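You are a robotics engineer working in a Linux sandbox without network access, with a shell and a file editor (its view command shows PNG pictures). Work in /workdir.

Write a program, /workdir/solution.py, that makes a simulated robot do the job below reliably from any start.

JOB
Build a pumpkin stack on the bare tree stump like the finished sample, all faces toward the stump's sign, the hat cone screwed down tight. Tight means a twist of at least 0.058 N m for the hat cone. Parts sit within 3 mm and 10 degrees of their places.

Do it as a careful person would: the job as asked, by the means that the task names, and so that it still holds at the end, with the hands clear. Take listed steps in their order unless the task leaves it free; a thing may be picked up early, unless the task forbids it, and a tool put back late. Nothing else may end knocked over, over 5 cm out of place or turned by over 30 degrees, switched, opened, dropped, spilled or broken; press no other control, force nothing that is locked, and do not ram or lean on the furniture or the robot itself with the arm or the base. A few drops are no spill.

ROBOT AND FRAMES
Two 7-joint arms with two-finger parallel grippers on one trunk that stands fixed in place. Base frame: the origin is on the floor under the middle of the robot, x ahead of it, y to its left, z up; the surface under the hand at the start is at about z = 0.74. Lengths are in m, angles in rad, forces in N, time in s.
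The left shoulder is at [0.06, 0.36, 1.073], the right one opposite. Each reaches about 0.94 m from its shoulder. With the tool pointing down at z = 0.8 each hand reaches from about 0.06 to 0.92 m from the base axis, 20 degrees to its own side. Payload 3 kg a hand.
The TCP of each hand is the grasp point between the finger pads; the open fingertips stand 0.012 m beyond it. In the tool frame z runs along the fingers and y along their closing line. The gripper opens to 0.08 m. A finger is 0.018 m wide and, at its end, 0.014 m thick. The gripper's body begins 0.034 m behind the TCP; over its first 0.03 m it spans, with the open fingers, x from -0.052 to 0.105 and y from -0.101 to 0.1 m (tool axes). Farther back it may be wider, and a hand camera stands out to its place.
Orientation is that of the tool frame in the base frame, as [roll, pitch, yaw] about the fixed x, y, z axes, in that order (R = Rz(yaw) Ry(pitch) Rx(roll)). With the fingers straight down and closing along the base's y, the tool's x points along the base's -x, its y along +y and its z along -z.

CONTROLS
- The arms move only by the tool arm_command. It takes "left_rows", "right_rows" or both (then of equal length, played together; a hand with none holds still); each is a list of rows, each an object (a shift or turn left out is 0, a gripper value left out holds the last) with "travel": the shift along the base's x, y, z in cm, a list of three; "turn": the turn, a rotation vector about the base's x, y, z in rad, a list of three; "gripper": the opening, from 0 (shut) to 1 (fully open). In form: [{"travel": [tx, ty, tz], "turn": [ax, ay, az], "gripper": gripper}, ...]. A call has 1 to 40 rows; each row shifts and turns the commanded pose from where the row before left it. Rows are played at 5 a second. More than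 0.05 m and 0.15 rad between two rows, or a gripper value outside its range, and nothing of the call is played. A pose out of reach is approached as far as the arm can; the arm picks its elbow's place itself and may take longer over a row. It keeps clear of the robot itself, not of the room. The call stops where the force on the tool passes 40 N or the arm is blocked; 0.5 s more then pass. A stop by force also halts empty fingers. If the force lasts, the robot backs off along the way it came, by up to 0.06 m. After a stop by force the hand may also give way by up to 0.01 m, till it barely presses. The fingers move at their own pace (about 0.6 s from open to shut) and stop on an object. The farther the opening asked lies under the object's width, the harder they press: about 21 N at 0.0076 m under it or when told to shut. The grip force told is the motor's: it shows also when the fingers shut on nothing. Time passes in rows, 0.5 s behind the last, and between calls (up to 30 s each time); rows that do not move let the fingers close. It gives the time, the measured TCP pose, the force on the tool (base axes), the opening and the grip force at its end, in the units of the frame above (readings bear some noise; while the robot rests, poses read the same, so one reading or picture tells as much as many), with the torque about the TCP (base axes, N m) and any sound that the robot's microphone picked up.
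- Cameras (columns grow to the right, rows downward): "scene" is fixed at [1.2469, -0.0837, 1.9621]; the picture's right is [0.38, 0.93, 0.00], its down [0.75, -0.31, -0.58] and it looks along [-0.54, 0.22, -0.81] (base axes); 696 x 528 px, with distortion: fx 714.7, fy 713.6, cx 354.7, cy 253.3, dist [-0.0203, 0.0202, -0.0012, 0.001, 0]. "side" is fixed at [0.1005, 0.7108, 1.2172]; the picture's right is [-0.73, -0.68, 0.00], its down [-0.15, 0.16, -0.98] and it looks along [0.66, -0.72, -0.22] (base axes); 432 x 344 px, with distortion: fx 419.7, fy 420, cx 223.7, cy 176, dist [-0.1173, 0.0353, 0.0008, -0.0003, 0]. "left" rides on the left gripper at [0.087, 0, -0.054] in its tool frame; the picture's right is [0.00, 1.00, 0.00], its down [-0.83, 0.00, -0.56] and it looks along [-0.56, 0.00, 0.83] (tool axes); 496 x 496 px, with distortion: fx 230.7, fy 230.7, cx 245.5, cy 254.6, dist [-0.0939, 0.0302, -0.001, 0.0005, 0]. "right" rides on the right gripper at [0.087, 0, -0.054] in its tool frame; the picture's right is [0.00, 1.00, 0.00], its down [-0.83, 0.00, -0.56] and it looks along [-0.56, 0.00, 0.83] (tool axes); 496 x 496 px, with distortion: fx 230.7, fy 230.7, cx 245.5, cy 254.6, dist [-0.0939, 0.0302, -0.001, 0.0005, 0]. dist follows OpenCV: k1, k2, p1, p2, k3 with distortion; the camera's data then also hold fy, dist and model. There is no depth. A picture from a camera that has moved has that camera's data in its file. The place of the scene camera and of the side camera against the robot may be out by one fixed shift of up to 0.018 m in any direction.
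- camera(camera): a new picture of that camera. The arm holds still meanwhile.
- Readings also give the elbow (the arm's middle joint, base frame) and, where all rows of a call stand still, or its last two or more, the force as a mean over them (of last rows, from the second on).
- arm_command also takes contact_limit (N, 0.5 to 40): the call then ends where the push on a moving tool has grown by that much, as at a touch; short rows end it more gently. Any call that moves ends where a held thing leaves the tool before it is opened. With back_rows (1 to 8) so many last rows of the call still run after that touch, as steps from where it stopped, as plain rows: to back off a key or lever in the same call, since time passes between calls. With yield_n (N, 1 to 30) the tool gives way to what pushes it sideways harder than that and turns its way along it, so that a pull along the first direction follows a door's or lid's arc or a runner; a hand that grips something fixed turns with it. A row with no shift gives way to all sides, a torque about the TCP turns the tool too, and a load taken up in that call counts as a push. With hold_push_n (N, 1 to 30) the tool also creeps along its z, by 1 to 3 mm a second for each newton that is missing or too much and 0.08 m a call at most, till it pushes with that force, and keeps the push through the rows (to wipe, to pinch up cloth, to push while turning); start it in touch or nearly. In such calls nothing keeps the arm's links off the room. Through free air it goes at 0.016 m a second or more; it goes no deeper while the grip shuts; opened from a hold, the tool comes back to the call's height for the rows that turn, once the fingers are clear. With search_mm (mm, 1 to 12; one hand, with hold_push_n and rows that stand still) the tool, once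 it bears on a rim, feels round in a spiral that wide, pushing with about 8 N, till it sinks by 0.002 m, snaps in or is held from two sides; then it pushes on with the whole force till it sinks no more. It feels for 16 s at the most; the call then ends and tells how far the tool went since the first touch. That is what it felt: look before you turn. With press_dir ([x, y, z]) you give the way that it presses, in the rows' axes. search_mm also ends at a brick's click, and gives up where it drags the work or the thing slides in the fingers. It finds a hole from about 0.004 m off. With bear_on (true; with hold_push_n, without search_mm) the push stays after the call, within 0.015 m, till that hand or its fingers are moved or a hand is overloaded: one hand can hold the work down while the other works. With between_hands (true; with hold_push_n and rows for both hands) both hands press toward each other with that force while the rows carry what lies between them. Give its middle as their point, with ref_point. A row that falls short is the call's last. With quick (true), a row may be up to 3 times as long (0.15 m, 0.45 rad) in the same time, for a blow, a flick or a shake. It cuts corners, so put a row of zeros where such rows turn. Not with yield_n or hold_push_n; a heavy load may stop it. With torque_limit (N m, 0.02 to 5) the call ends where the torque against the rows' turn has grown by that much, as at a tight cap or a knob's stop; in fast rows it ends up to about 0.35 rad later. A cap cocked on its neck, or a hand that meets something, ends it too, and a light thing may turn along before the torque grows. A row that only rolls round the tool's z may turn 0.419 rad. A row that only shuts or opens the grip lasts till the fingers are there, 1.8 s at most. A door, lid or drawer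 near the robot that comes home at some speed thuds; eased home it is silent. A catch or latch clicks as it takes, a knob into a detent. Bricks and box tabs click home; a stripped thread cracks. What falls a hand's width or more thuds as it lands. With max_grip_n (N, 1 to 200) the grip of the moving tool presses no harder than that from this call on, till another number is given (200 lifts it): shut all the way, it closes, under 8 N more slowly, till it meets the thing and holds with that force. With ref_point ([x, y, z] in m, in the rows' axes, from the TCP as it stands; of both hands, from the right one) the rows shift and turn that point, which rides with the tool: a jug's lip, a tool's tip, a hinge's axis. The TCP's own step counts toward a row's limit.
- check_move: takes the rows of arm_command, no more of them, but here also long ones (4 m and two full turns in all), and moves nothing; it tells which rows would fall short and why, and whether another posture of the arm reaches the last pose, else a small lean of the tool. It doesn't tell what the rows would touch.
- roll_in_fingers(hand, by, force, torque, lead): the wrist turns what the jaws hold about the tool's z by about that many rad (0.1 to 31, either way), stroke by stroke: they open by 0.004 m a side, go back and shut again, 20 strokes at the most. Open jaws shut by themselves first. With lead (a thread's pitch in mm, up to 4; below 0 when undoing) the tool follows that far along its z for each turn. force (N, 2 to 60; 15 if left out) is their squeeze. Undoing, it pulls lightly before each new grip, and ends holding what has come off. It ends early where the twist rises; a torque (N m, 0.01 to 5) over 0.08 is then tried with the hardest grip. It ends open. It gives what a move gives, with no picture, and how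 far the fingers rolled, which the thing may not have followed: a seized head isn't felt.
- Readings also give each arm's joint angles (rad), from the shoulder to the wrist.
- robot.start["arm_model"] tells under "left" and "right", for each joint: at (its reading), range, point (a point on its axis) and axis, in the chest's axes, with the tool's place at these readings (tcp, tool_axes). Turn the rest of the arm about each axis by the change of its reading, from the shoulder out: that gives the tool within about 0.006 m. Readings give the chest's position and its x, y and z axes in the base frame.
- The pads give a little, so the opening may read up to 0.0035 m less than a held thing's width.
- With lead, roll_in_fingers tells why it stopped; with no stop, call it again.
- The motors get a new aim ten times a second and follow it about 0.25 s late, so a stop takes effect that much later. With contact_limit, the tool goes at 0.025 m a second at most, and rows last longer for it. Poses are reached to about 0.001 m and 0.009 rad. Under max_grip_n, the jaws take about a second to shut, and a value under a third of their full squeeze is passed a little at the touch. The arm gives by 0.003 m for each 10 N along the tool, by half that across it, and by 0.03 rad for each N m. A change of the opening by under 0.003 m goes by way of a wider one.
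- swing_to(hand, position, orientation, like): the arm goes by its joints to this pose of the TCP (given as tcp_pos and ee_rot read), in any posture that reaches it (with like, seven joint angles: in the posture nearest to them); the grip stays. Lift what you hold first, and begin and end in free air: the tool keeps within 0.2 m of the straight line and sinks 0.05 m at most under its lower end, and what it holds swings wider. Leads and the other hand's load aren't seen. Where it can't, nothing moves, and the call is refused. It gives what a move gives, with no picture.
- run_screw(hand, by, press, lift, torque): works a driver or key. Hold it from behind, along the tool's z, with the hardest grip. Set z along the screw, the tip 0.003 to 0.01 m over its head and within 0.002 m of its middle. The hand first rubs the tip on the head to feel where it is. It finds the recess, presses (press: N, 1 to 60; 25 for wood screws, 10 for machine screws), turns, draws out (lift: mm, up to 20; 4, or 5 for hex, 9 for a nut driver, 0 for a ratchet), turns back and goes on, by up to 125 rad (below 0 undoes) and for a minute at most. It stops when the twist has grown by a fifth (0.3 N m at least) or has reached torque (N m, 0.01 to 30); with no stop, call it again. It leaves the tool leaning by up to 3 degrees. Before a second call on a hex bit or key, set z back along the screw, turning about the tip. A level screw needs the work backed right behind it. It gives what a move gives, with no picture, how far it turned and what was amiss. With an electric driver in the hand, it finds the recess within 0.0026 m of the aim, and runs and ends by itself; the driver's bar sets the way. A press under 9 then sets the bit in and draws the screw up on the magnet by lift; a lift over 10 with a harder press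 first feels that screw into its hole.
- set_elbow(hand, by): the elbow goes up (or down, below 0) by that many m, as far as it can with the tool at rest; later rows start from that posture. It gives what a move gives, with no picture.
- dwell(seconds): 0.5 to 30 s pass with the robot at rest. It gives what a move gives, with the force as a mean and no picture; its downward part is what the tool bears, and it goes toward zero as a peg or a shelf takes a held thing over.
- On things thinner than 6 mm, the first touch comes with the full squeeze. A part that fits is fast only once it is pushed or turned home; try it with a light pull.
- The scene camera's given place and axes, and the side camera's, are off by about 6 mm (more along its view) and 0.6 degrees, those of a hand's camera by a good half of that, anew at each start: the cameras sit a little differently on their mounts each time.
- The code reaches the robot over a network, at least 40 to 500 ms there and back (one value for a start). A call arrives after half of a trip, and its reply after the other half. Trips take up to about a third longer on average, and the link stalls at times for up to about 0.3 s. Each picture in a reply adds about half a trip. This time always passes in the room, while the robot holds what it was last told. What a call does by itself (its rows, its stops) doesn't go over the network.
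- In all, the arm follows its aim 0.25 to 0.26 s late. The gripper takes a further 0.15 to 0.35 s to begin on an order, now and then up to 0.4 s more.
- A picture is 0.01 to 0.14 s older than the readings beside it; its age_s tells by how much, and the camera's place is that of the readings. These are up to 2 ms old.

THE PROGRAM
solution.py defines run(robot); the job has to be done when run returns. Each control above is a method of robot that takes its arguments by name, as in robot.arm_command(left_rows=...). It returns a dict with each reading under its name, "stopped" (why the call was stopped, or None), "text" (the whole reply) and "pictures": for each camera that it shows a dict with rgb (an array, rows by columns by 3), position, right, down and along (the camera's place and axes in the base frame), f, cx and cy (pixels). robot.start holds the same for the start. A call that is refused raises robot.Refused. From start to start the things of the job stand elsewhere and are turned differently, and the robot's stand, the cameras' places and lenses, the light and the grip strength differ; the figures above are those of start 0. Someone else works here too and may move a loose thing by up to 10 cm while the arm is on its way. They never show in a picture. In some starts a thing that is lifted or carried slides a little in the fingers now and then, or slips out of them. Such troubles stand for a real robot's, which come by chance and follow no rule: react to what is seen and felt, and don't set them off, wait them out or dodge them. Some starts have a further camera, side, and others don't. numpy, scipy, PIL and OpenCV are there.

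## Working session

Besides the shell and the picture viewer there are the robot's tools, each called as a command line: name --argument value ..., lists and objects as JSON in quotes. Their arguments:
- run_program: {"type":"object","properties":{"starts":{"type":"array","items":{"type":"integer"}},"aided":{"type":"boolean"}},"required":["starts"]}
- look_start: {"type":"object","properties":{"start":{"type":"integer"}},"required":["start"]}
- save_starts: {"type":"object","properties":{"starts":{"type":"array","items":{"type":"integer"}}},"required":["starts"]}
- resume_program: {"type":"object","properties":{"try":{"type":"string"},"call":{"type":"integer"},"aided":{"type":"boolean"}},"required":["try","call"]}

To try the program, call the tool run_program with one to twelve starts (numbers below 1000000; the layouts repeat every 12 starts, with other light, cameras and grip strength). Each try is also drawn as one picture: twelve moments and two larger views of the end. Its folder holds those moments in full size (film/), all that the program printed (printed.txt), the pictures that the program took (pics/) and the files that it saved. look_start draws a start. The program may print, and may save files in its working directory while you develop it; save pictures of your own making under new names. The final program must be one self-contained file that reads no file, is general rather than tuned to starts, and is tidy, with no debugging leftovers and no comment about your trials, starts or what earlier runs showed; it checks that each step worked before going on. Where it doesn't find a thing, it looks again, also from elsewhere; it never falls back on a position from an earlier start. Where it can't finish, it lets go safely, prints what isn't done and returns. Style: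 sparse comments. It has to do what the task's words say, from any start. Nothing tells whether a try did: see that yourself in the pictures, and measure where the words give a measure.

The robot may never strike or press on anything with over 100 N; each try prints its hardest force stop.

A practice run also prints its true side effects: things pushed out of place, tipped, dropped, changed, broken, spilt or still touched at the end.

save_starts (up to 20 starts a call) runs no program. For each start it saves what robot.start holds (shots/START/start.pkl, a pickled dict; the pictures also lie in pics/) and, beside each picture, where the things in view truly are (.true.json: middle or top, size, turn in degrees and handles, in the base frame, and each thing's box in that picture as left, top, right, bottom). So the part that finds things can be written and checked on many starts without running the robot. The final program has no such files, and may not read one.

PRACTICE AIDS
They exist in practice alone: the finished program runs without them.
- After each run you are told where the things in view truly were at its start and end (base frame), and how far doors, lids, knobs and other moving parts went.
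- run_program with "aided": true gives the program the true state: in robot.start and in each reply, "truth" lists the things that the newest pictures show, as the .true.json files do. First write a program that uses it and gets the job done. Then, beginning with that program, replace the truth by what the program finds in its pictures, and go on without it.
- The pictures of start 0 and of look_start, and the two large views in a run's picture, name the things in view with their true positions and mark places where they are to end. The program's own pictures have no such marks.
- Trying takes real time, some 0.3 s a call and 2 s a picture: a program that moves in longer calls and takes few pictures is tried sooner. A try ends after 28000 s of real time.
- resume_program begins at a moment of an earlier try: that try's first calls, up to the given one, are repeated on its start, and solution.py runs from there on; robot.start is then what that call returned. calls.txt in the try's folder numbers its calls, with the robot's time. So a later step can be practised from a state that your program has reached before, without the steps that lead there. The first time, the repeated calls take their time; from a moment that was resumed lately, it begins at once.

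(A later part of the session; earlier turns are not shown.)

```bash
cd /workdir && cat mk.sh && wc -l src/*.py && cat src/g_job.py
```

```text
cd /workdir; cat src/[a-y]_*.py > solution.py; [ "$1" = final ] || cat src/z_debug.py >> solution.py; python -m py_compile solution.py; wc -l solution.py
   81 src/a_base.py
  139 src/b_things.py
  159 src/c_view.py
  281 src/d_scene.py
  163 src/e_arm.py
  237 src/f_plan.py
  388 src/g_job.py
   77 src/z_debug.py
 1525 total
DOWN = [0, 0, -1]
BEAR_DOWN = {"hold_push_n": 12, "press_dir": DOWN}
TIGHT = 2 * 0.058
THREAD_PITCH, THREAD_LENGTH = 0.001, 0.0045
ATTEMPTS = 24


def park(arm):
    arm.move(arm.unwind([*(arm.shoulder + [0.3, 0.1 * arm.shoulder[1], 0.18]), np.pi, 0]))


class Job:
    def __init__(self, robot):
        self.robot, self.scene, self.mount = robot, Scene(), np.zeros(6)
        self.arms = [Arm(robot, "left"), Arm(robot, "right")]
        self.arm = self.plan = self.hold = self.view = None
        self.done, self.twist = [], 0.0

    @property
    def load(self):
        return min(sum(thing.radius for thing in self.scene.held), 0.028)

    def picture(self, camera):
        return self.robot.camera(camera=camera)["pictures"][camera]

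    def snap(self):
        self.view = View(self.picture(self.arm.side), self.mount, self.arm.frame(), self.arm.read("width"))
        return self.view

    def look(self):
        view = self.snap()
        for thing in self.scene.held:
            thing.frame = view.tool @ self.hold
        self.scene.track(view)

    def go(self, pose, *without):
        """Cross over everything, see that the way down is still free, and come down with a light touch."""
        arm, plan, width = self.arm, self.plan, self.arm.read("width")
        descent = plan.ascent(pose)[::-1]
        depth = descent[0, 2] - pose[2]
        if not arm.move(*plan.route(descent[0], width, self.load), step=0.02 if self.load else 0.04):
            raise Setback("the arm was stopped on its way")
        if depth > 0.06:
            self.look()
            if plan.access(pose[None], width, plan.obstacles(*without), self.load)[0] < GAP / 3:
                raise Setback("the way down is no longer free")
        if depth > 0 and not arm.move(*descent[1:], pose, step=0.005, contact_limit=5):
            raise Setback("the hand met something on its way down")

    def overview(self, turn):
        centre, lean = self.scene.centre, 0.25 if turn else -0.15
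        outward = bearing(centre - self.arm.shoulder)
        at = centre + 0.33 * UP - (0.04 if turn else 0.13) * heading(outward)
        return self.arm.drawn_in(self.arm.unwind([*at, outward + np.pi + self.arm.mirror * turn, lean]))

    def survey(self):
        scene = self.scene
        room = grid(np.arange(0.2, 1.1, 0.005), np.arange(-0.8, 0.8, 0.005), [self.arms[0].shoulder[2] - 0.22])
        if not scene.find_roughly([View(self.robot.start["pictures"]["scene"])], room):
            for arm in self.arms:
                park(arm)
            if not scene.find_roughly([View(self.picture(camera)) for camera in self.robot.start["pictures"]], room):
                raise Setback("the parts are nowhere to be seen")
        self.arm, idle = sorted(self.arms, key=lambda arm: norm(arm.shoulder - scene.centre))
        park(idle)
        self.arm.move(self.arm.drawn_in(raised(self.arm.pose, max(scene.centre[2] + 0.3 - self.arm.pose[2], 0))))
        views, shoulders = [], np.array([arm.shoulder for arm in self.arms])
        for turn in (0, -1.3, 1.3, 0.6, -0.6, 0):
            self.arm.move(*self.arm.drawn_in(np.linspace(self.arm.pose, self.overview(turn), 6)[1:]))
            views.append(self.snap())
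            parts_seen = scene.find_roughly(views[-2:], patch(scene.centre, 0.33))
            if parts_seen and len(views) > 2 and scene.find_sample(views):
                break
        else:
            raise Setback("the sample is nowhere to be seen")
        scene.centre += (scene.sample.frame.at - scene.centre) / 3
        for _ in range(2):
            scene.find_table(views, shoulders)
        for view in views:
            scene.track(view)
        scene.calibrate()
        scene.find_table(views, shoulders)
        self.plan = Planner(self.arm, scene)

    def find(self, thing):
        turns = iter((0.1, 1.3, -1.3, 0, 2.6))
        while not thing.views:
            turn = next(turns, None)
            if turn is None:
                raise Impasse(f"the {thing.name} is nowhere to be seen")
            self.go(self.overview(turn))
            self.look()
            if not thing.views:
                self.scene.lose(thing)
        self.scene.refine(thing)

    def look_at(self, things, bearings, weights):
        """Look at the first thing's sides, with the other things in the picture too."""
        thing, eye = things[0], self.view.tool.inverse() @ self.view.eye
        out = heading(thing.frame.yaw + np.asarray(bearings))
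        points, normals = thing.frame.at + 0.95 * thing.radius * out + 0.6 * thing.height * UP, unit(out + 0.15 * UP)
        pose = self.plan.viewpoint(eye, things, points, normals, weights, self.arm.read("width"), self.load)
        self.go(self.overview(0) if pose is None else pose)
        self.look()

    def study(self, thing, looks):
        """Find the thing and look at the sides not yet seen until its front is known."""
        self.find(thing)
        for _ in range(looks):
            if thing.front_known and thing.top_known and len(thing.views) > thing.fallen:
                break
            sides, bulk = ROUND[::30], self.scene.bulk(thing)
            out = heading(thing.frame.yaw + sides)
            points = thing.frame.at + thing.radius * out + UP * thing.height / 2
            seen = sum(sharpness(view.eye.at, points, out) * view.sees(points, bulk) for view in thing.views)
            self.look_at([thing], sides, np.exp(-8 * seen))
            self.find(thing)

    def study_stump(self):
        self.study(self.scene.stump, 6)
        if not self.scene.stump.front_known:
            raise Impasse("the stump's sign is nowhere to be seen")

    def pick(self, thing, grasp):
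        arm, scene = self.arm, self.scene
        planned, state = thing.frame, (thing.tilt, thing.front_known, thing.top_known)
        if abs(arm.read("width") - jaw_width(thing)) > 0.004:
            arm.open(jaw_width(thing))
        self.go(arm.drawn_in(raised(grasp, 0.05)), thing)
        self.look()
        if self.view not in thing.views or norm(thing.frame.at - planned.at) > 0.01:
            raise Setback(f"the {thing.name} is not where it was")
        scene.refine(thing)
        scene.calibrate()
        turn = wrap(thing.frame.yaw - planned.yaw, TAU / (4 if thing.tilt else len(thing.twins)))
        if state != (thing.tilt, thing.front_known, thing.top_known) or abs(turn) > 0.3:
            raise Setback(f"the {thing.name} lies otherwise than it seemed")
        grasp = grasp + np.r_[thing.frame.at - planned.at, 0, 0]
        if self.plan.clearance(grasp, jaw_width(thing), self.plan.obstacles(thing)) < GAP / 3:
            raise Setback(f"the way to the {thing.name} is no longer free")
        if not arm.settle(grasp, 0.03):
            raise Setback(f"the hand met something at the {thing.name}")
        thing.views = []
        if not arm.shut_on(thing.grip_width, 0.3 * np.sin(thing.tilt)):
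            raise Setback(f"the fingers missed the {thing.name}")
        self.hold = arm.frame().inverse() @ thing.frame
        self.hold.at[1] -= self.hold.outer(UP * thing.grip_height)[1]
        scene.assign(thing, scene.held)
        thing.fallen = bool(thing.tilt) or not thing.top_known

    def holding_at(self, frame):
        return self.arm.unwind(pose_of(frame @ self.hold.inverse()))

    def let_go(self, thing, group):
        self.scene.assign(thing, group)
        self.arm.open(jaw_width(thing))
        self.arm.move(*self.plan.ascent(self.arm.pose), step=0.02)

    def carry(self, thing, pose):
        """Bring the held thing to a low pose, just above the table where that way is free."""
        arm = self.arm
        if thing is self.scene.stump or self.plan.free_below(thing, pose):
            arm.move(raised(arm.pose, pose[2] - arm.pose[2]), step=0.004)
            arm.move(pose, step=0.005, turn_step=0.07, contact_limit=6)
        else:
            self.go(arm.drawn_in(pose))

    def set_down(self, thing, place):
        arm, low = self.arm, self.holding_at(place)
        self.carry(thing, raised(low, 0.012))
        arm.move(raised(arm.pose, low[2] - 0.001 - arm.pose[2]), step=0.003, contact_limit=4)
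        thing.frame = Frame([*(arm.frame() @ self.hold).at[:2], self.scene.centre[2]], place.axes)
        self.let_go(thing, self.scene.loose)

    def roll_upright(self, part):
        """Set the part down with the hand leaning over; the brim is also rolled on like a wheel."""
        arm, way = self.arm, 1.7 * part.radius * (part is self.scene.brim)
        start, end = self.plan.rolling_way(part, way)
        self.carry(part, raised(start, 0.025))
        arm.move(raised(arm.pose, -0.04), step=0.003, contact_limit=3)
        top = (arm.frame() @ self.hold @ part.rest).axes[:, 2] * part.top_known
        if way:
            arm.squeeze(7)
            arm.move(arm.pose + end - start, step=0.002, hold_push_n=5, press_dir=DOWN)
        self.let_go(part, self.scene.loose)
        self.scene.lose(part, top)

    def line_up(self, part):
        """Bring the part over the post; return the pose that would hold it at its seat."""
        stump, arrived = self.scene.stump, None
        for _ in range(5):
            self.study_stump()
            poses = np.array([self.holding_at(stump.frame @ Frame(UP * part.seat).facing(twin)) for twin in part.twins])
            if arrived is not None and (abs(poses - arrived) < [0.006] * 3 + [0.2] * 2).all(1).any():
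                return poses[np.argmin(norm(poses - arrived))]
            costs = self.plan.threading_cost(part, poses) + 0.1 * abs(poses[:, 3] - self.arm.pose[3])
            if not np.isfinite(costs).any():
                break
            arrived = poses[np.argmin(costs)]
            self.go(self.arm.drawn_in(raised(arrived, STUD_TOP + 0.025 - part.seat)))
            self.look()
            slide = self.hold.inverse() @ in_hand(part, self.view, self.hold)
            if norm(slide.at) < 0.022 and (norm(slide.at) > 0.002 or abs(slide.yaw) > 0.08):
                self.hold = self.hold @ slide
        self.put_away(part)
        raise Setback(f"the {part.name} cannot be brought over the post in this grip")

    def put_away(self, thing):
        thing.frame = self.arm.frame() @ self.hold
        places = self.plan.places(thing, self.holding_at(thing.frame.facing(thing.frame.yaw)))
        if not places:
            raise Setback(f"there is no room to set the {thing.name} down")
        self.set_down(thing, places[0])

    def thread(self, part):
        arm, scene = self.arm, self.scene
        seated = self.line_up(part)
        bottom = max(scene.centre[2] + STUD_TOP - FINGER_DEPTH, seated[2])
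        entered = seated[2] + (THREAD_LENGTH + 0.002 if part is scene.cone else POST_TOP - 0.005 - part.seat)
        scene.stump.views = []
        arm.settle(raised(seated, STUD_TOP + 0.003 - part.seat))
        for twist in (0, 0.05, -0.1, 0.15, -0.2):
            if twist:
                arm.move(arm.pose + [0, 0, 0.002, twist, 0], step=0.002, contact_limit=5)
            arm.move(raised(arm.pose, bottom - arm.pose[2]), step=0.003, contact_limit=3)
            for feeling in ({}, {"search_mm": 3}):
                if arm.pose[2] > entered:
                    arm.play([STILL] * 5, hold_push_n=4, press_dir=DOWN, **feeling)
            if arm.pose[2] < entered:
                break
        else:
            self.put_away(part)
            scene.lose(part)
            raise Setback(f"the {part.name} does not go onto the post")
        arm.move(raised(arm.pose, min(bottom - arm.pose[2], 0)), step=0.003, contact_limit=4)
        self.look()
        if not scene.stump.views or norm((scene.stump.frame.at - arm.pose[:3])[:2]) > 0.025:
            raise Setback(f"the stump is no longer under the {part.name}")
        self.let_go(part, scene.built)

    def inspect(self, part, highest=0.003):
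        """Look whether the part sits at its seat; if it is not on the stack, it counts as lost."""
        scene = self.scene
        part.lay(0)
        scene.assign(part, scene.built)
        for side in (0, 1.2, -1.2):
            part.frame = scene.stump.frame @ Frame(UP * part.seat)
            self.look_at([part, scene.stump], side + np.array([-0.5, 0, 0.5]), 1)
            self.find(scene.stump)
            if -0.008 < scene.height_off_seat(part, self.view) < highest:
                return True
        scene.lose(part)
        return False

    def tighten(self, end):
        """Turn on in small steps, since a fast turn overstates the twist."""
        arm, twists = self.arm, [0] * 5
        arm.play([STILL] * 8, bear_on=True, **BEAR_DOWN)
        while np.mean(twists[-5:]) < TIGHT and arm.pose[3] > end[3] and len(twists) < 45:
            twists.append(arm.twist(0.02))
        self.twist = np.mean(twists[-5:])
        return self.twist >= TIGHT

    def turn_cone(self, end):
        arm = self.arm
        for _ in range(4):
            if arm.pose[3] < end[3] or arm.move(np.r_[arm.pose[:3], end[3:]], torque_limit=TIGHT, **BEAR_DOWN):
                break
            if self.tighten(end):
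                return True
        return False

    def screw(self):
        arm, stump, cone = self.arm, self.scene.stump, self.scene.cone
        planned = self.plan.stroke()
        arm.open(jaw_width(cone))
        self.go(arm.drawn_in(raised(planned[0], 0.05)), stump)
        self.look()
        self.find(stump)
        shift = stump.frame.at[:2] - planned[0, :2]
        if norm(shift) > 0.01 or norm(arm.pose[3:] - planned[0, 3:]) > 0.05:
            raise Setback("the stump is not where it was")
        start, end = planned + [*shift, THREAD_LENGTH + 0.0005, 0, 0]
        stump.views = []
        for sunk in np.arange(0, 1.8 * THREAD_LENGTH, THREAD_PITCH * (start[3] - end[3]) / TAU):
            if not arm.settle(raised(start, -min(sunk, THREAD_LENGTH - 0.001))) and arm.pose[2] > start[2] + 0.004:
                raise Setback("the hand met something at the hat cone")
            if not arm.shut_on(cone.grip_width):
                raise Setback("the fingers missed the hat cone")
            tight = self.turn_cone(end)
            arm.open(jaw_width(cone))
            arm.move(raised(arm.pose, 0.018))
            if tight:
                return
            arm.move(np.r_[arm.pose[:3], start[3:]])
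        raise Setback("the hat cone does not tighten")

    def advance(self, part):
        """Take the next step with the part; True once it is seen to be in its place."""
        scene = self.scene
        if not scene.held and self.arm.wound_up():
            self.go(self.plan.neutral())
            self.arm.straighten()
        if part in scene.loose and part.fallen and not part.frame:
            self.go(self.overview(-0.6))
            self.look()
        if part in scene.built or part.fallen and not part.frame:
            if self.inspect(part, 0.003 + THREAD_LENGTH * (part is scene.cone)):
                if part is scene.cone:
                    self.screw()
                    return self.inspect(part)
                return True
        if part in scene.loose:
            self.study_stump()
            self.study(part, 4)
            self.study_stump()
            grasp = self.plan.grasp(part, for_use=True) if part.front_known else None
            if grasp is None:
                thing, grasp, place = self.plan.make_way(part)
                self.pick(thing, grasp)
                self.set_down(thing, place)
                return False
            self.pick(part, grasp)
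        if part.tilt:
            self.roll_upright(part)
        else:
            self.thread(part)
        return False

    def recover(self, part=None):
        """Get the hand free and high, with nothing in it but the part, and look the table over."""
        arm, scene = self.arm, self.scene
        if scene.held and not arm.gripped:
            scene.lose(scene.held[0])
        if scene.held and part not in scene.held:
            self.put_away(scene.held[0])
        if not scene.held:
            arm.open(arm.read("width") + 0.016)
        self.go(self.overview(0.1))
        self.look()

    def place(self, part):
        troubled, impasses = False, 0
        for _ in range(ATTEMPTS):
            try:
                if troubled:
                    self.recover(part)
                troubled = False
                if self.advance(part):
                    return
            except Setback as setback:
                print(f"Setback: {setback}.")
                troubled, impasses = True, impasses + isinstance(setback, Impasse)
                if impasses > 3:
                    raise
        raise Setback(f"the {part.name} could not be put in its place")

    def build(self):
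        self.survey()
        for part in self.scene.parts:
            self.place(part)
            if not self.scene.faces_sign(part, self.view):
                raise Setback(f"the {part.name} does not face the sign")
            self.done.append(part)

    def withdraw(self):
        for thing in list(self.scene.held):
            if self.arm.gripped:
                self.put_away(thing)
        if self.arm.gripped:
            self.arm.open(self.arm.read("width") + 0.02)
        self.arm.move(*self.plan.ascent(self.arm.pose), step=0.02)
        self.go(self.overview(0))


def run(robot):
    job = Job(robot)
    try:
        job.build()
        print(f"The stack is built; the hat cone held against a twist of {job.twist:.2f} N m.")
    except Setback as setback:
        missing = ", ".join(part.name for part in job.scene.parts if part not in job.done)
        print(f"Not done: {missing} ({setback}).")
    try:
        if job.plan:
            job.withdraw()
    except Setback as setback:
        print(f"The hand could not withdraw fully: {setback}.")
```

```bash
cd /workdir && cat src/a_base.py src/b_things.py src/c_view.py
```

```text
"""Stack the pumpkins and the hat on the bare stump, faces toward its sign, and screw the cone tight."""

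import itertools

import cv2
import numpy as np
from scipy import ndimage
from scipy.spatial.transform import Rotation as Rot

TAU = 2 * np.pi
UP = np.array([0.0, 0.0, 1.0])
ROUND = np.radians(np.arange(360.0))


class Setback(Exception):
    """A step did not work out; it may be tried again after a fresh look."""


class Impasse(Setback):
    """A setback that more tries are unlikely to cure."""


def wrap(angle, period=TAU):
    return (angle + period / 2) % period - period / 2


def norm(v):
    return np.linalg.norm(v, axis=-1)


def unit(v):
    return v / (norm(v)[..., None] + 1e-12)


def dot(a, b):
    return np.einsum("...i,...i", a, b)


def heading(angle):
    return np.stack([np.cos(angle), np.sin(angle), np.zeros_like(angle)], -1)


def bearing(v):
    return np.arctan2(v[..., 1], v[..., 0])


def turned(rotvec):
    return Rot.from_rotvec(rotvec).as_matrix()


def grid(*ranges):
    return np.stack(np.meshgrid(*ranges, indexing="ij"), -1).reshape(-1, len(ranges))


class Frame:
    def __init__(self, at, axes=np.eye(3)):
        self.at, self.axes = np.array(at, float), axes

    def __matmul__(self, inner):
        return Frame(self.outer(inner.at), self.axes @ inner.axes)

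    def inverse(self):
        return Frame(-self.at @ self.axes, self.axes.T)

    def outer(self, points):
        return points @ self.axes.T + self.at

    def inner(self, points):
        return (points - self.at) @ self.axes

    def nudged(self, twist):
        return self @ Frame(twist[:3], turned(twist[3:]))

    def facing(self, yaw):
        return Frame(self.at, turned(UP * yaw))

    @property
    def yaw(self):
        return bearing(self.axes[:, 0])


POST_TOP, STUD_TOP = 0.146, 0.158
LOWEST_GRIP = 0.0175
DARK = (-0.35, -0.35, -0.3)
NO_BULK = np.zeros((0, 4))
# Range of hue in degrees, range of saturation, least relative step at the rim.
PAINTS = {"orange": (8, 29, 0.66, 1, 0.2), "green": (70, 140, 0.3, 1, 0.2), "purple": (240, 340, 0.25, 1, 0.2),
          "yellow": (37, 68, 0.28, 1, 0.25), "wood": (21, 42, 0.28, 0.87, 0.07), "black": (0, 360, 0, 0.5, 0.5),
          "bark": (0, 360, 0, 1, 0.25), "plaster": (22, 45, 0.2, 0.62, 0)}


def ring(radius, z, count=48):
    return heading(np.linspace(0, TAU, count, endpoint=False)) * radius + UP * z


def lathe(*profile):
    return np.concatenate([ring(radius, z) for radius, z in profile])


def square(width, *levels):
    return grid([-width / 2, width / 2], [-width / 2, width / 2], levels)


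def balls(size, z, radius=0.0, count=1):
    return np.c_[ring(radius, z, count), np.full(count, size)]


class Thing:
    """A shape round the z axis with its foot at the origin and its front toward x.

    Outlines are convex point sets, each with the colour step from outside to inside it; later
    ones cover earlier ones. The paints are those of the first outlines. The bulk is a set of
    balls that blocks sight and motion. The tumbles are the tilts at which it may lie after a fall.
    """

    def __init__(self, name, paints, outlines, bulk, grip=(0, 0), folds=1, tumbles=()):
        self.name, self.paints, self.upright = name, paints, (outlines, np.concatenate(bulk), grip)
        self.radius, self.height = outlines[0][0][:, 0].max(), outlines[len(paints) - 1][0][:, 2].max()
        self.twins, self.tumbles, self.seat = ROUND[::360 // folds], tumbles, 0.0
        self.frame, self.views, self.last_top = None, [], UP
        self.front_known, self.top_known, self.fallen = False, True, False
        self.lay(0)

    def lay(self, tilt):
        """Take the shape that the thing has at rest with its top tipped so far toward x."""
        (outlines, bulk, grip), rest = self.upright, Frame(0 * UP)
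        if tilt:
            (body, step), axes = outlines[0], turned([0, tilt, 0])
            waist = axes[:, 2] * body[body[:, 0] > 0.95 * self.radius, 2].mean()
            rest = Frame([-waist[0], 0, -min((shape @ axes[2]).min() for shape, _ in outlines)], axes)
            outlines, bulk = [(rest.outer(body), step)], np.c_[rest.outer(bulk[:, :3]), bulk[:, 3]]
            grip = max(rest.at[2] + waist[2], LOWEST_GRIP), 2 * self.radius - 0.001
        shown = 0 if tilt else len(self.paints) - 1
        self.tilt, self.outlines, self.bulk, (self.grip_height, self.grip_width) = tilt, outlines, bulk, grip
        self.rest, self.paint, (self.painted, self.step) = rest, self.paints[shown], outlines[shown]

    def rests(self, step):
        lying = [(tilt, yaw) for tilt in self.tumbles for yaw in ROUND[::step if tilt < np.pi else 360]]
        return [(0, 0)] + lying * self.fallen

    def plain(self, points):
        return np.ones(len(points), bool)


class Pumpkin(Thing):
    def __init__(self, paint, radius, height, step, hole_step):
        def girth(u):
            return radius * (1 - 0.3 * abs(u) ** 2.66)

        u = np.sin(np.linspace(-1.4, 1.4, 15)) / np.sin(1.4)
        outlines = [(lathe(*zip(girth(u), (1 + u) * height / 2)), step), (square(0.0087, height), hole_step)]
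        grip = max(height / 2 + 0.002, LOWEST_GRIP), 2 * radius - 0.002
        bulk = [balls(radius, height / 2)]
        super().__init__(f"{paint} pumpkin", [paint], outlines, bulk, grip, tumbles=(1.15, TAU / 4))
        u, self.flip = np.linspace(-0.64, 0.64, 20)[:, None], Frame(UP * height, turned([np.pi, 0, 0]))
        self.skin = np.stack([ring(girth(v), (1 + v) * height / 2, 360) for v in u[:, 0]])
        aside = abs(wrap(ROUND))
        eyes = (u > 0) & (abs(aside - 0.335) < 0.22 * (1 - u / 0.55))
        mouth = (u < 0.5 * aside**2 - 0.37) & (u > 2 * np.maximum(aside - 0.38, 0) - 0.62)
        self.front = (eyes | mouth) / eyes.sum()

    def plain(self, points):
        """Whether points lie off the face, whose dark edges would pass for the outline."""
        return (abs(bearing(points)) > 0.72) | (points[:, 2] > 0.8 * self.height) | bool(self.tilt)

    def marked(self, colours, seen):
        paint = np.maximum(colours @ (self.step - np.mean(self.step)), 0)
        paint = np.where(seen, paint, np.median(paint[seen]))
        blank = [ndimage.grey_closing(half, (1, width), mode="wrap")
                 for half, width in zip(np.split(paint, 2), (71, 41))]
        return 2 * (1 - (paint + 2) / (np.concatenate(blank) + 2))


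class Stump(Thing):
    def __init__(self):
        outlines = [(lathe((0.0497, 0), (0.0426, 0.03)), DARK), (lathe((0.0426, 0.03)), (1, 0, -1)),
                    (square(0.0078, 0.03, POST_TOP), DARK)]
        bulk = [balls(0.019, 0.013, 0.033, 12)] + [balls(0.0065, z) for z in np.linspace(0.03, 0.152, 13)]
        super().__init__("stump", ["bark", "wood"], outlines, bulk, (STUD_TOP + 0.002, 0.006))
        self.bark = Thing("bark", ["bark"], outlines, bulk)
        z = np.array([0.005, 0.007, 0.009, 0.017, 0.019, 0.021])[:, None]
        self.skin = np.stack([ring(0.0497 - 0.237 * v, v, 360) for v in z[:, 0]])
        self.front = (z > 0.013) * np.clip(37.5 - np.degrees(abs(wrap(ROUND))), 0, 1)
        self.front /= self.front.sum()

    @staticmethod
    def marked(colours, seen):
        light = colours[..., 1:].mean(-1)
        bark = light[:3].min(0)
        rise = ndimage.grey_closing(np.where(seen, light - bark, 0), (1, 27), mode="wrap")
        return rise / np.maximum(ndimage.maximum_filter(rise, (1, 13), mode="wrap"), 1.6 * bark + 4)


def make_parts():
    brim = [(lathe((0.028, 0), (0.028, 0.004)), DARK), (lathe((0.0148, 0.004), (0.0148, 0.014)), (0.6, 0.4, -1)),
            (square(0.0086, 0.014), (-0.5, -0.5, 0.5))]
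    brim_bulk = [balls(0.008, 0, 0.022, 10), balls(0.017, 0.003)]
    cone = [(lathe((0.0144, 0), (0.014, 0.0126), (0.0014, 0.05)), DARK)]
    cone_bulk = [balls(0.016, 0.008), balls(0.011, 0.027), balls(0.007, 0.044)]
    return [Pumpkin("orange", 0.0283, 0.040, (0.92, -0.78, -0.38), (-0.6, -0.3, -0.1)),
            Pumpkin("green", 0.0241, 0.034, (-0.68, 1.12, -0.68), DARK),
            Pumpkin("purple", 0.0203, 0.0286, (0.12, -1.08, 0.72), DARK),
            Thing("hat brim", ["black", "yellow"], brim, brim_bulk, (0.0185, 0.029), folds=4, tumbles=[np.pi]),
            Thing("hat cone", ["black"], cone, cone_bulk, (0.018, 0.028), folds=12, tumbles=[1.91])]


def stacked(things):
    """Give each thing its seat in the stack and return the whole stack as one thing."""
    outlines, bulk, seat = [], [], 0.0
    for thing in things:
        outlines += [(shape + UP * seat, step) for shape, step in thing.outlines[:len(thing.paints)]]
        bulk.append(thing.bulk + [0, 0, seat, 0.002])
        thing.seat, seat = seat, seat + thing.height
    return Thing("sample", things[0].paints, outlines, bulk)


def bulk_of(things):
    return np.concatenate([np.c_[t.frame.outer(t.bulk[:, :3]), t.bulk[:, 3]] for t in things if t.frame] + [NO_BULK])


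def past_hand(eye, points, width):
    """Whether points are seen past the fingers and the palm; all in the tool frame."""
    way = points - eye
    cut = eye + way * (eye[0] / np.maximum(-way[..., :1], 1e-6))
    finger = (cut[..., 2] < 0.024) & (abs(cut[..., 1]) > 0.44 * width - 0.002) & (abs(cut[..., 1]) < width / 2 + 0.036)
    return (points[..., 0] > 0.012) | ~(finger | (cut[..., 2] < -0.024))


def past_bulk(eye, points, bulk):
    way, centres = points - eye, bulk[:, :3] - eye
    along = unit(way) @ np.swapaxes(centres, -1, -2)
    nearest = np.clip(along, 0, norm(way)[..., None])
    return (dot(centres, centres)[..., None, :] + nearest * (nearest - 2 * along) > bulk[:, 3] ** 2).all(-1)


def painted(paint, colours):
    hue, saturation, _ = cv2.cvtColor(colours.reshape(1, -1, 3), cv2.COLOR_RGB2HSV)[0].T
    low, high, pale, rich, _ = PAINTS[paint]
    return ((hue >= low) & (hue <= high) & (saturation >= pale) & (saturation <= rich)).reshape(colours.shape[:-1])


class View:
    def __init__(self, picture, mount=np.zeros(6), tool=None, width=0.08):
        self.rgb = cv2.GaussianBlur(picture["rgb"].astype(np.float32), (0, 0), 0.5)
        axes = Rot.from_matrix(np.c_[picture["right"], picture["down"], picture["along"]]).as_matrix()
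        self.given, self.mount, self.tool, self.width = Frame(picture["position"], axes), mount, tool, width
        self.focus = np.array([picture["f"], picture.get("fy", picture["f"])])
        self.centre = np.array([picture["cx"], picture["cy"]])
        self.distortion = picture.get("dist", np.zeros(5))

    @property
    def eye(self):
        return self.given.nudged(self.mount)

    def project(self, points, mount_change=0):
        local = self.given.nudged(self.mount + mount_change).inner(points)
        x, y = (np.clip(local[..., k] / np.maximum(local[..., 2], 1e-4), -1.6, 1.6) for k in (0, 1))
        k1, k2, p1, p2, k3 = self.distortion
        r = np.minimum(x * x + y * y, 1.3 * dot(self.centre / self.focus, self.centre / self.focus))
        scale = 1 + r * (k1 + r * (k2 + r * k3)) + 2 * (p1 * y + p2 * x)
        return np.stack([x * scale + p2 * r, y * scale + p1 * r], -1) * self.focus + self.centre

    def sample(self, pixels):
        return cv2.remap(self.rgb, pixels.astype(np.float32), None, cv2.INTER_CUBIC, borderMode=cv2.BORDER_REPLICATE)

    def colours(self, points):
        pixels = np.clip(self.project(points).round().astype(int), 0, np.array(self.rgb.shape[1::-1]) - 1)
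        return self.rgb[pixels[..., 1], pixels[..., 0]]

    def sees(self, points, bulk=NO_BULK):
        pixels, eye = self.project(points), self.eye.at
        seen = ((pixels > 4) & (pixels < np.array(self.rgb.shape[1::-1]) - 5)).all(-1)
        if self.tool:
            seen &= past_hand(self.tool.inner(eye), self.tool.inner(points), self.width)
        return seen & past_bulk(eye, points, bulk)

    def match(self, thing, feet, bulk, axes):
        """For each foot: the share of the thing's rim that shows its paint inside and not outside."""
        shape = thing.painted @ axes.T
        ray = unit(feet + shape.mean(0) - self.eye.at)
        across = unit(np.cross(ray, UP))
        spokes = ring(1, 0, 16)[:, :2] @ np.stack([across, np.cross(ray, across)], 1)
        corners = shape[::2][np.argmax(spokes @ shape[::2].T, -1)]
        rim = feet[:, None] + (2 * corners + np.roll(corners, 1, 1) + np.roll(corners, -1, 1)) / 4
        inside, outside = self.colours(rim - 0.0035 * spokes), self.colours(rim + 0.0045 * spokes)
        edge = (inside - outside) @ thing.step > PAINTS[thing.paint][4] * inside.max(-1) + 3
        return (painted(thing.paint, inside) & edge & self.sees(rim, bulk)).mean(1)

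    def paint_share(self, thing, feet, axes, count):
        """For each foot: the share of points within the thing that show its paint."""
        probes = thing.painted[(np.arange(count) * 0.618 % 1 * len(thing.painted)).astype(int)]
        colours = self.colours(feet[..., None, :] + (0.8 * probes + 0.2 * thing.painted.mean(0)) @ axes.T)
        return (painted(thing.paint, colours) & ((colours.max(-1) < 140) | (thing.paint != "black"))).mean(-1)

    def search(self, thing, feet, bulk=NO_BULK, axes=np.eye(3)):
        likely = np.flatnonzero(self.paint_share(thing, feet, axes, 5) > 0.3)
        scores = np.zeros(len(feet))
        for k in range(0, len(likely), 1000):
            scores[likely[k:k + 1000]] = self.match(thing, feet[likely[k:k + 1000]], bulk, axes)
        return scores

    def trace(self, thing, bulk, reach):
        """Points of the thing's outlines, the pixels where their edges show, and the edges' normals."""
        found, covers = [], []
        for shape, step in reversed(thing.outlines):
            flat = self.project(thing.frame.outer(shape))
            order = cv2.convexHull(flat.astype(np.float32), returnPoints=False)[:, 0]
            if len(order) < 3 or np.ptp(flat, axis=0).min() < 2.1 * reach:
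                continue
            after = np.roll(order, -1)
            lengths, normals = norm(flat[after] - flat[order]), unit((flat[after] - flat[order])[:, ::-1] * [1, -1])
            ends = np.cumsum(lengths)
            stations = np.arange(0, ends[-1], max(1.5, ends[-1] / 80))
            side = np.searchsorted(ends, stations).clip(0, len(ends) - 1)
            left = ends[side] - stations
            points = shape[after[side]] + (shape[order] - shape[after])[side] * (left / lengths[side])[:, None]
            pixels, normal = self.project(thing.frame.outer(points)), normals[side]
            good = self.sees(thing.frame.outer(points), bulk) & thing.plain(points)
            if len(shape) < 10:
                good &= np.minimum(left, lengths[side] - left) > 1.5
            for cover, offsets in covers:
                good &= (pixels @ cover.T - offsets).max(1) > 2.5
            covers.append((normals, dot(flat[order], normals)))
            shifts = np.arange(-reach - 1.5, reach + 1.6, 0.5)
            profile = self.sample(pixels[:, None] + normal[:, None] * shifts[:, None]) @ step
            fall, shifts = profile[:, :-4] - profile[:, 4:], shifts[3:-3]
            best = np.argmax(fall[:, 1:-1] * np.exp(-0.5 * (shifts / reach) ** 2), 1)
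            before, steepest, behind = (fall[np.arange(len(best)), best + k] for k in range(3))
            bend = np.minimum(before - 2 * steepest + behind, -1e-6)
            shift = shifts[best] + 0.25 * np.clip((before - behind) / bend, -3, 3)
            found.append(np.c_[points, pixels + normal * shift[:, None], normal][good & (steepest > 5)])
        return np.split(np.concatenate(found + [np.zeros((0, 7))]), [3, 5], 1)

    def front_votes(self, thing, frame, bulk):
        """Evidence for each whole degree of yaw that the face or sign is there, and how much was on view."""
        skin = frame.outer(thing.skin)
        normals = unit(np.cross(np.roll(skin, -1, 1) - np.roll(skin, 1, 1), np.gradient(skin, axis=0)))
        weight = sharpness(self.eye.at, skin, normals) * self.sees(skin, bulk) * (normals[..., 2] > -0.02)
        if not weight.any():
            return np.zeros((2, 360))
        marked = np.clip(thing.marked(self.sample(self.project(skin)), weight > 0), 0, 1)
        spectrum = np.fft.rfft([weight * (2 * marked - 1), weight]) * np.fft.rfft(thing.front).conj()
        return np.fft.irfft(spectrum.sum(1))


def sharpness(eye, points, normals):
    way = eye - points
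    return np.clip((dot(unit(way), normals) - 0.25) * 0.3 / np.maximum(norm(way), 0.15), 0, 1)


def fit(sights, modes, reaches):
    """Shift the camera's mount and the things until their outlines lie on the edges in the views.

    sights lists (thing, views, bulk that may hide it); each mode holds a twist, one standard
    deviation long, for the mount and for each thing.
    """
    def misses(step):
        mount, *twists = np.tensordot(step, modes, 1)
        frames = [thing.frame.nudged(twist) for (thing, _, _), twist in zip(sights, twists)]
        return np.concatenate([dot(view.project(frames[k].outer(points), mount) - pixels, normals)
                               for k, view, (points, pixels, normals) in edges] + [[]])

    total, identity = np.zeros(len(modes)), np.eye(len(modes))
    for reach in reaches:
        edges = [(k, view, view.trace(thing, bulk, reach))
                 for k, (thing, views, bulk) in enumerate(sights) for view in views]
        step, miss = 0 * total, misses(0 * total)
        slopes = np.stack([(misses(0.01 * mode) - miss) / 0.01 for mode in identity], 1)
        for _ in range(10):
            weighted = slopes.T / (1 + ((miss + slopes @ step) / (0.25 * reach)) ** 2)
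            step = -np.linalg.solve(weighted @ slopes + identity, weighted @ miss + total)
        total += step
        mount, *twists = np.tensordot(step, modes, 1)
        for _, view, _ in edges[:1]:
            view.mount += mount
        for (thing, _, _), twist in zip(sights, twists):
            thing.frame = thing.frame.nudged(twist)
```

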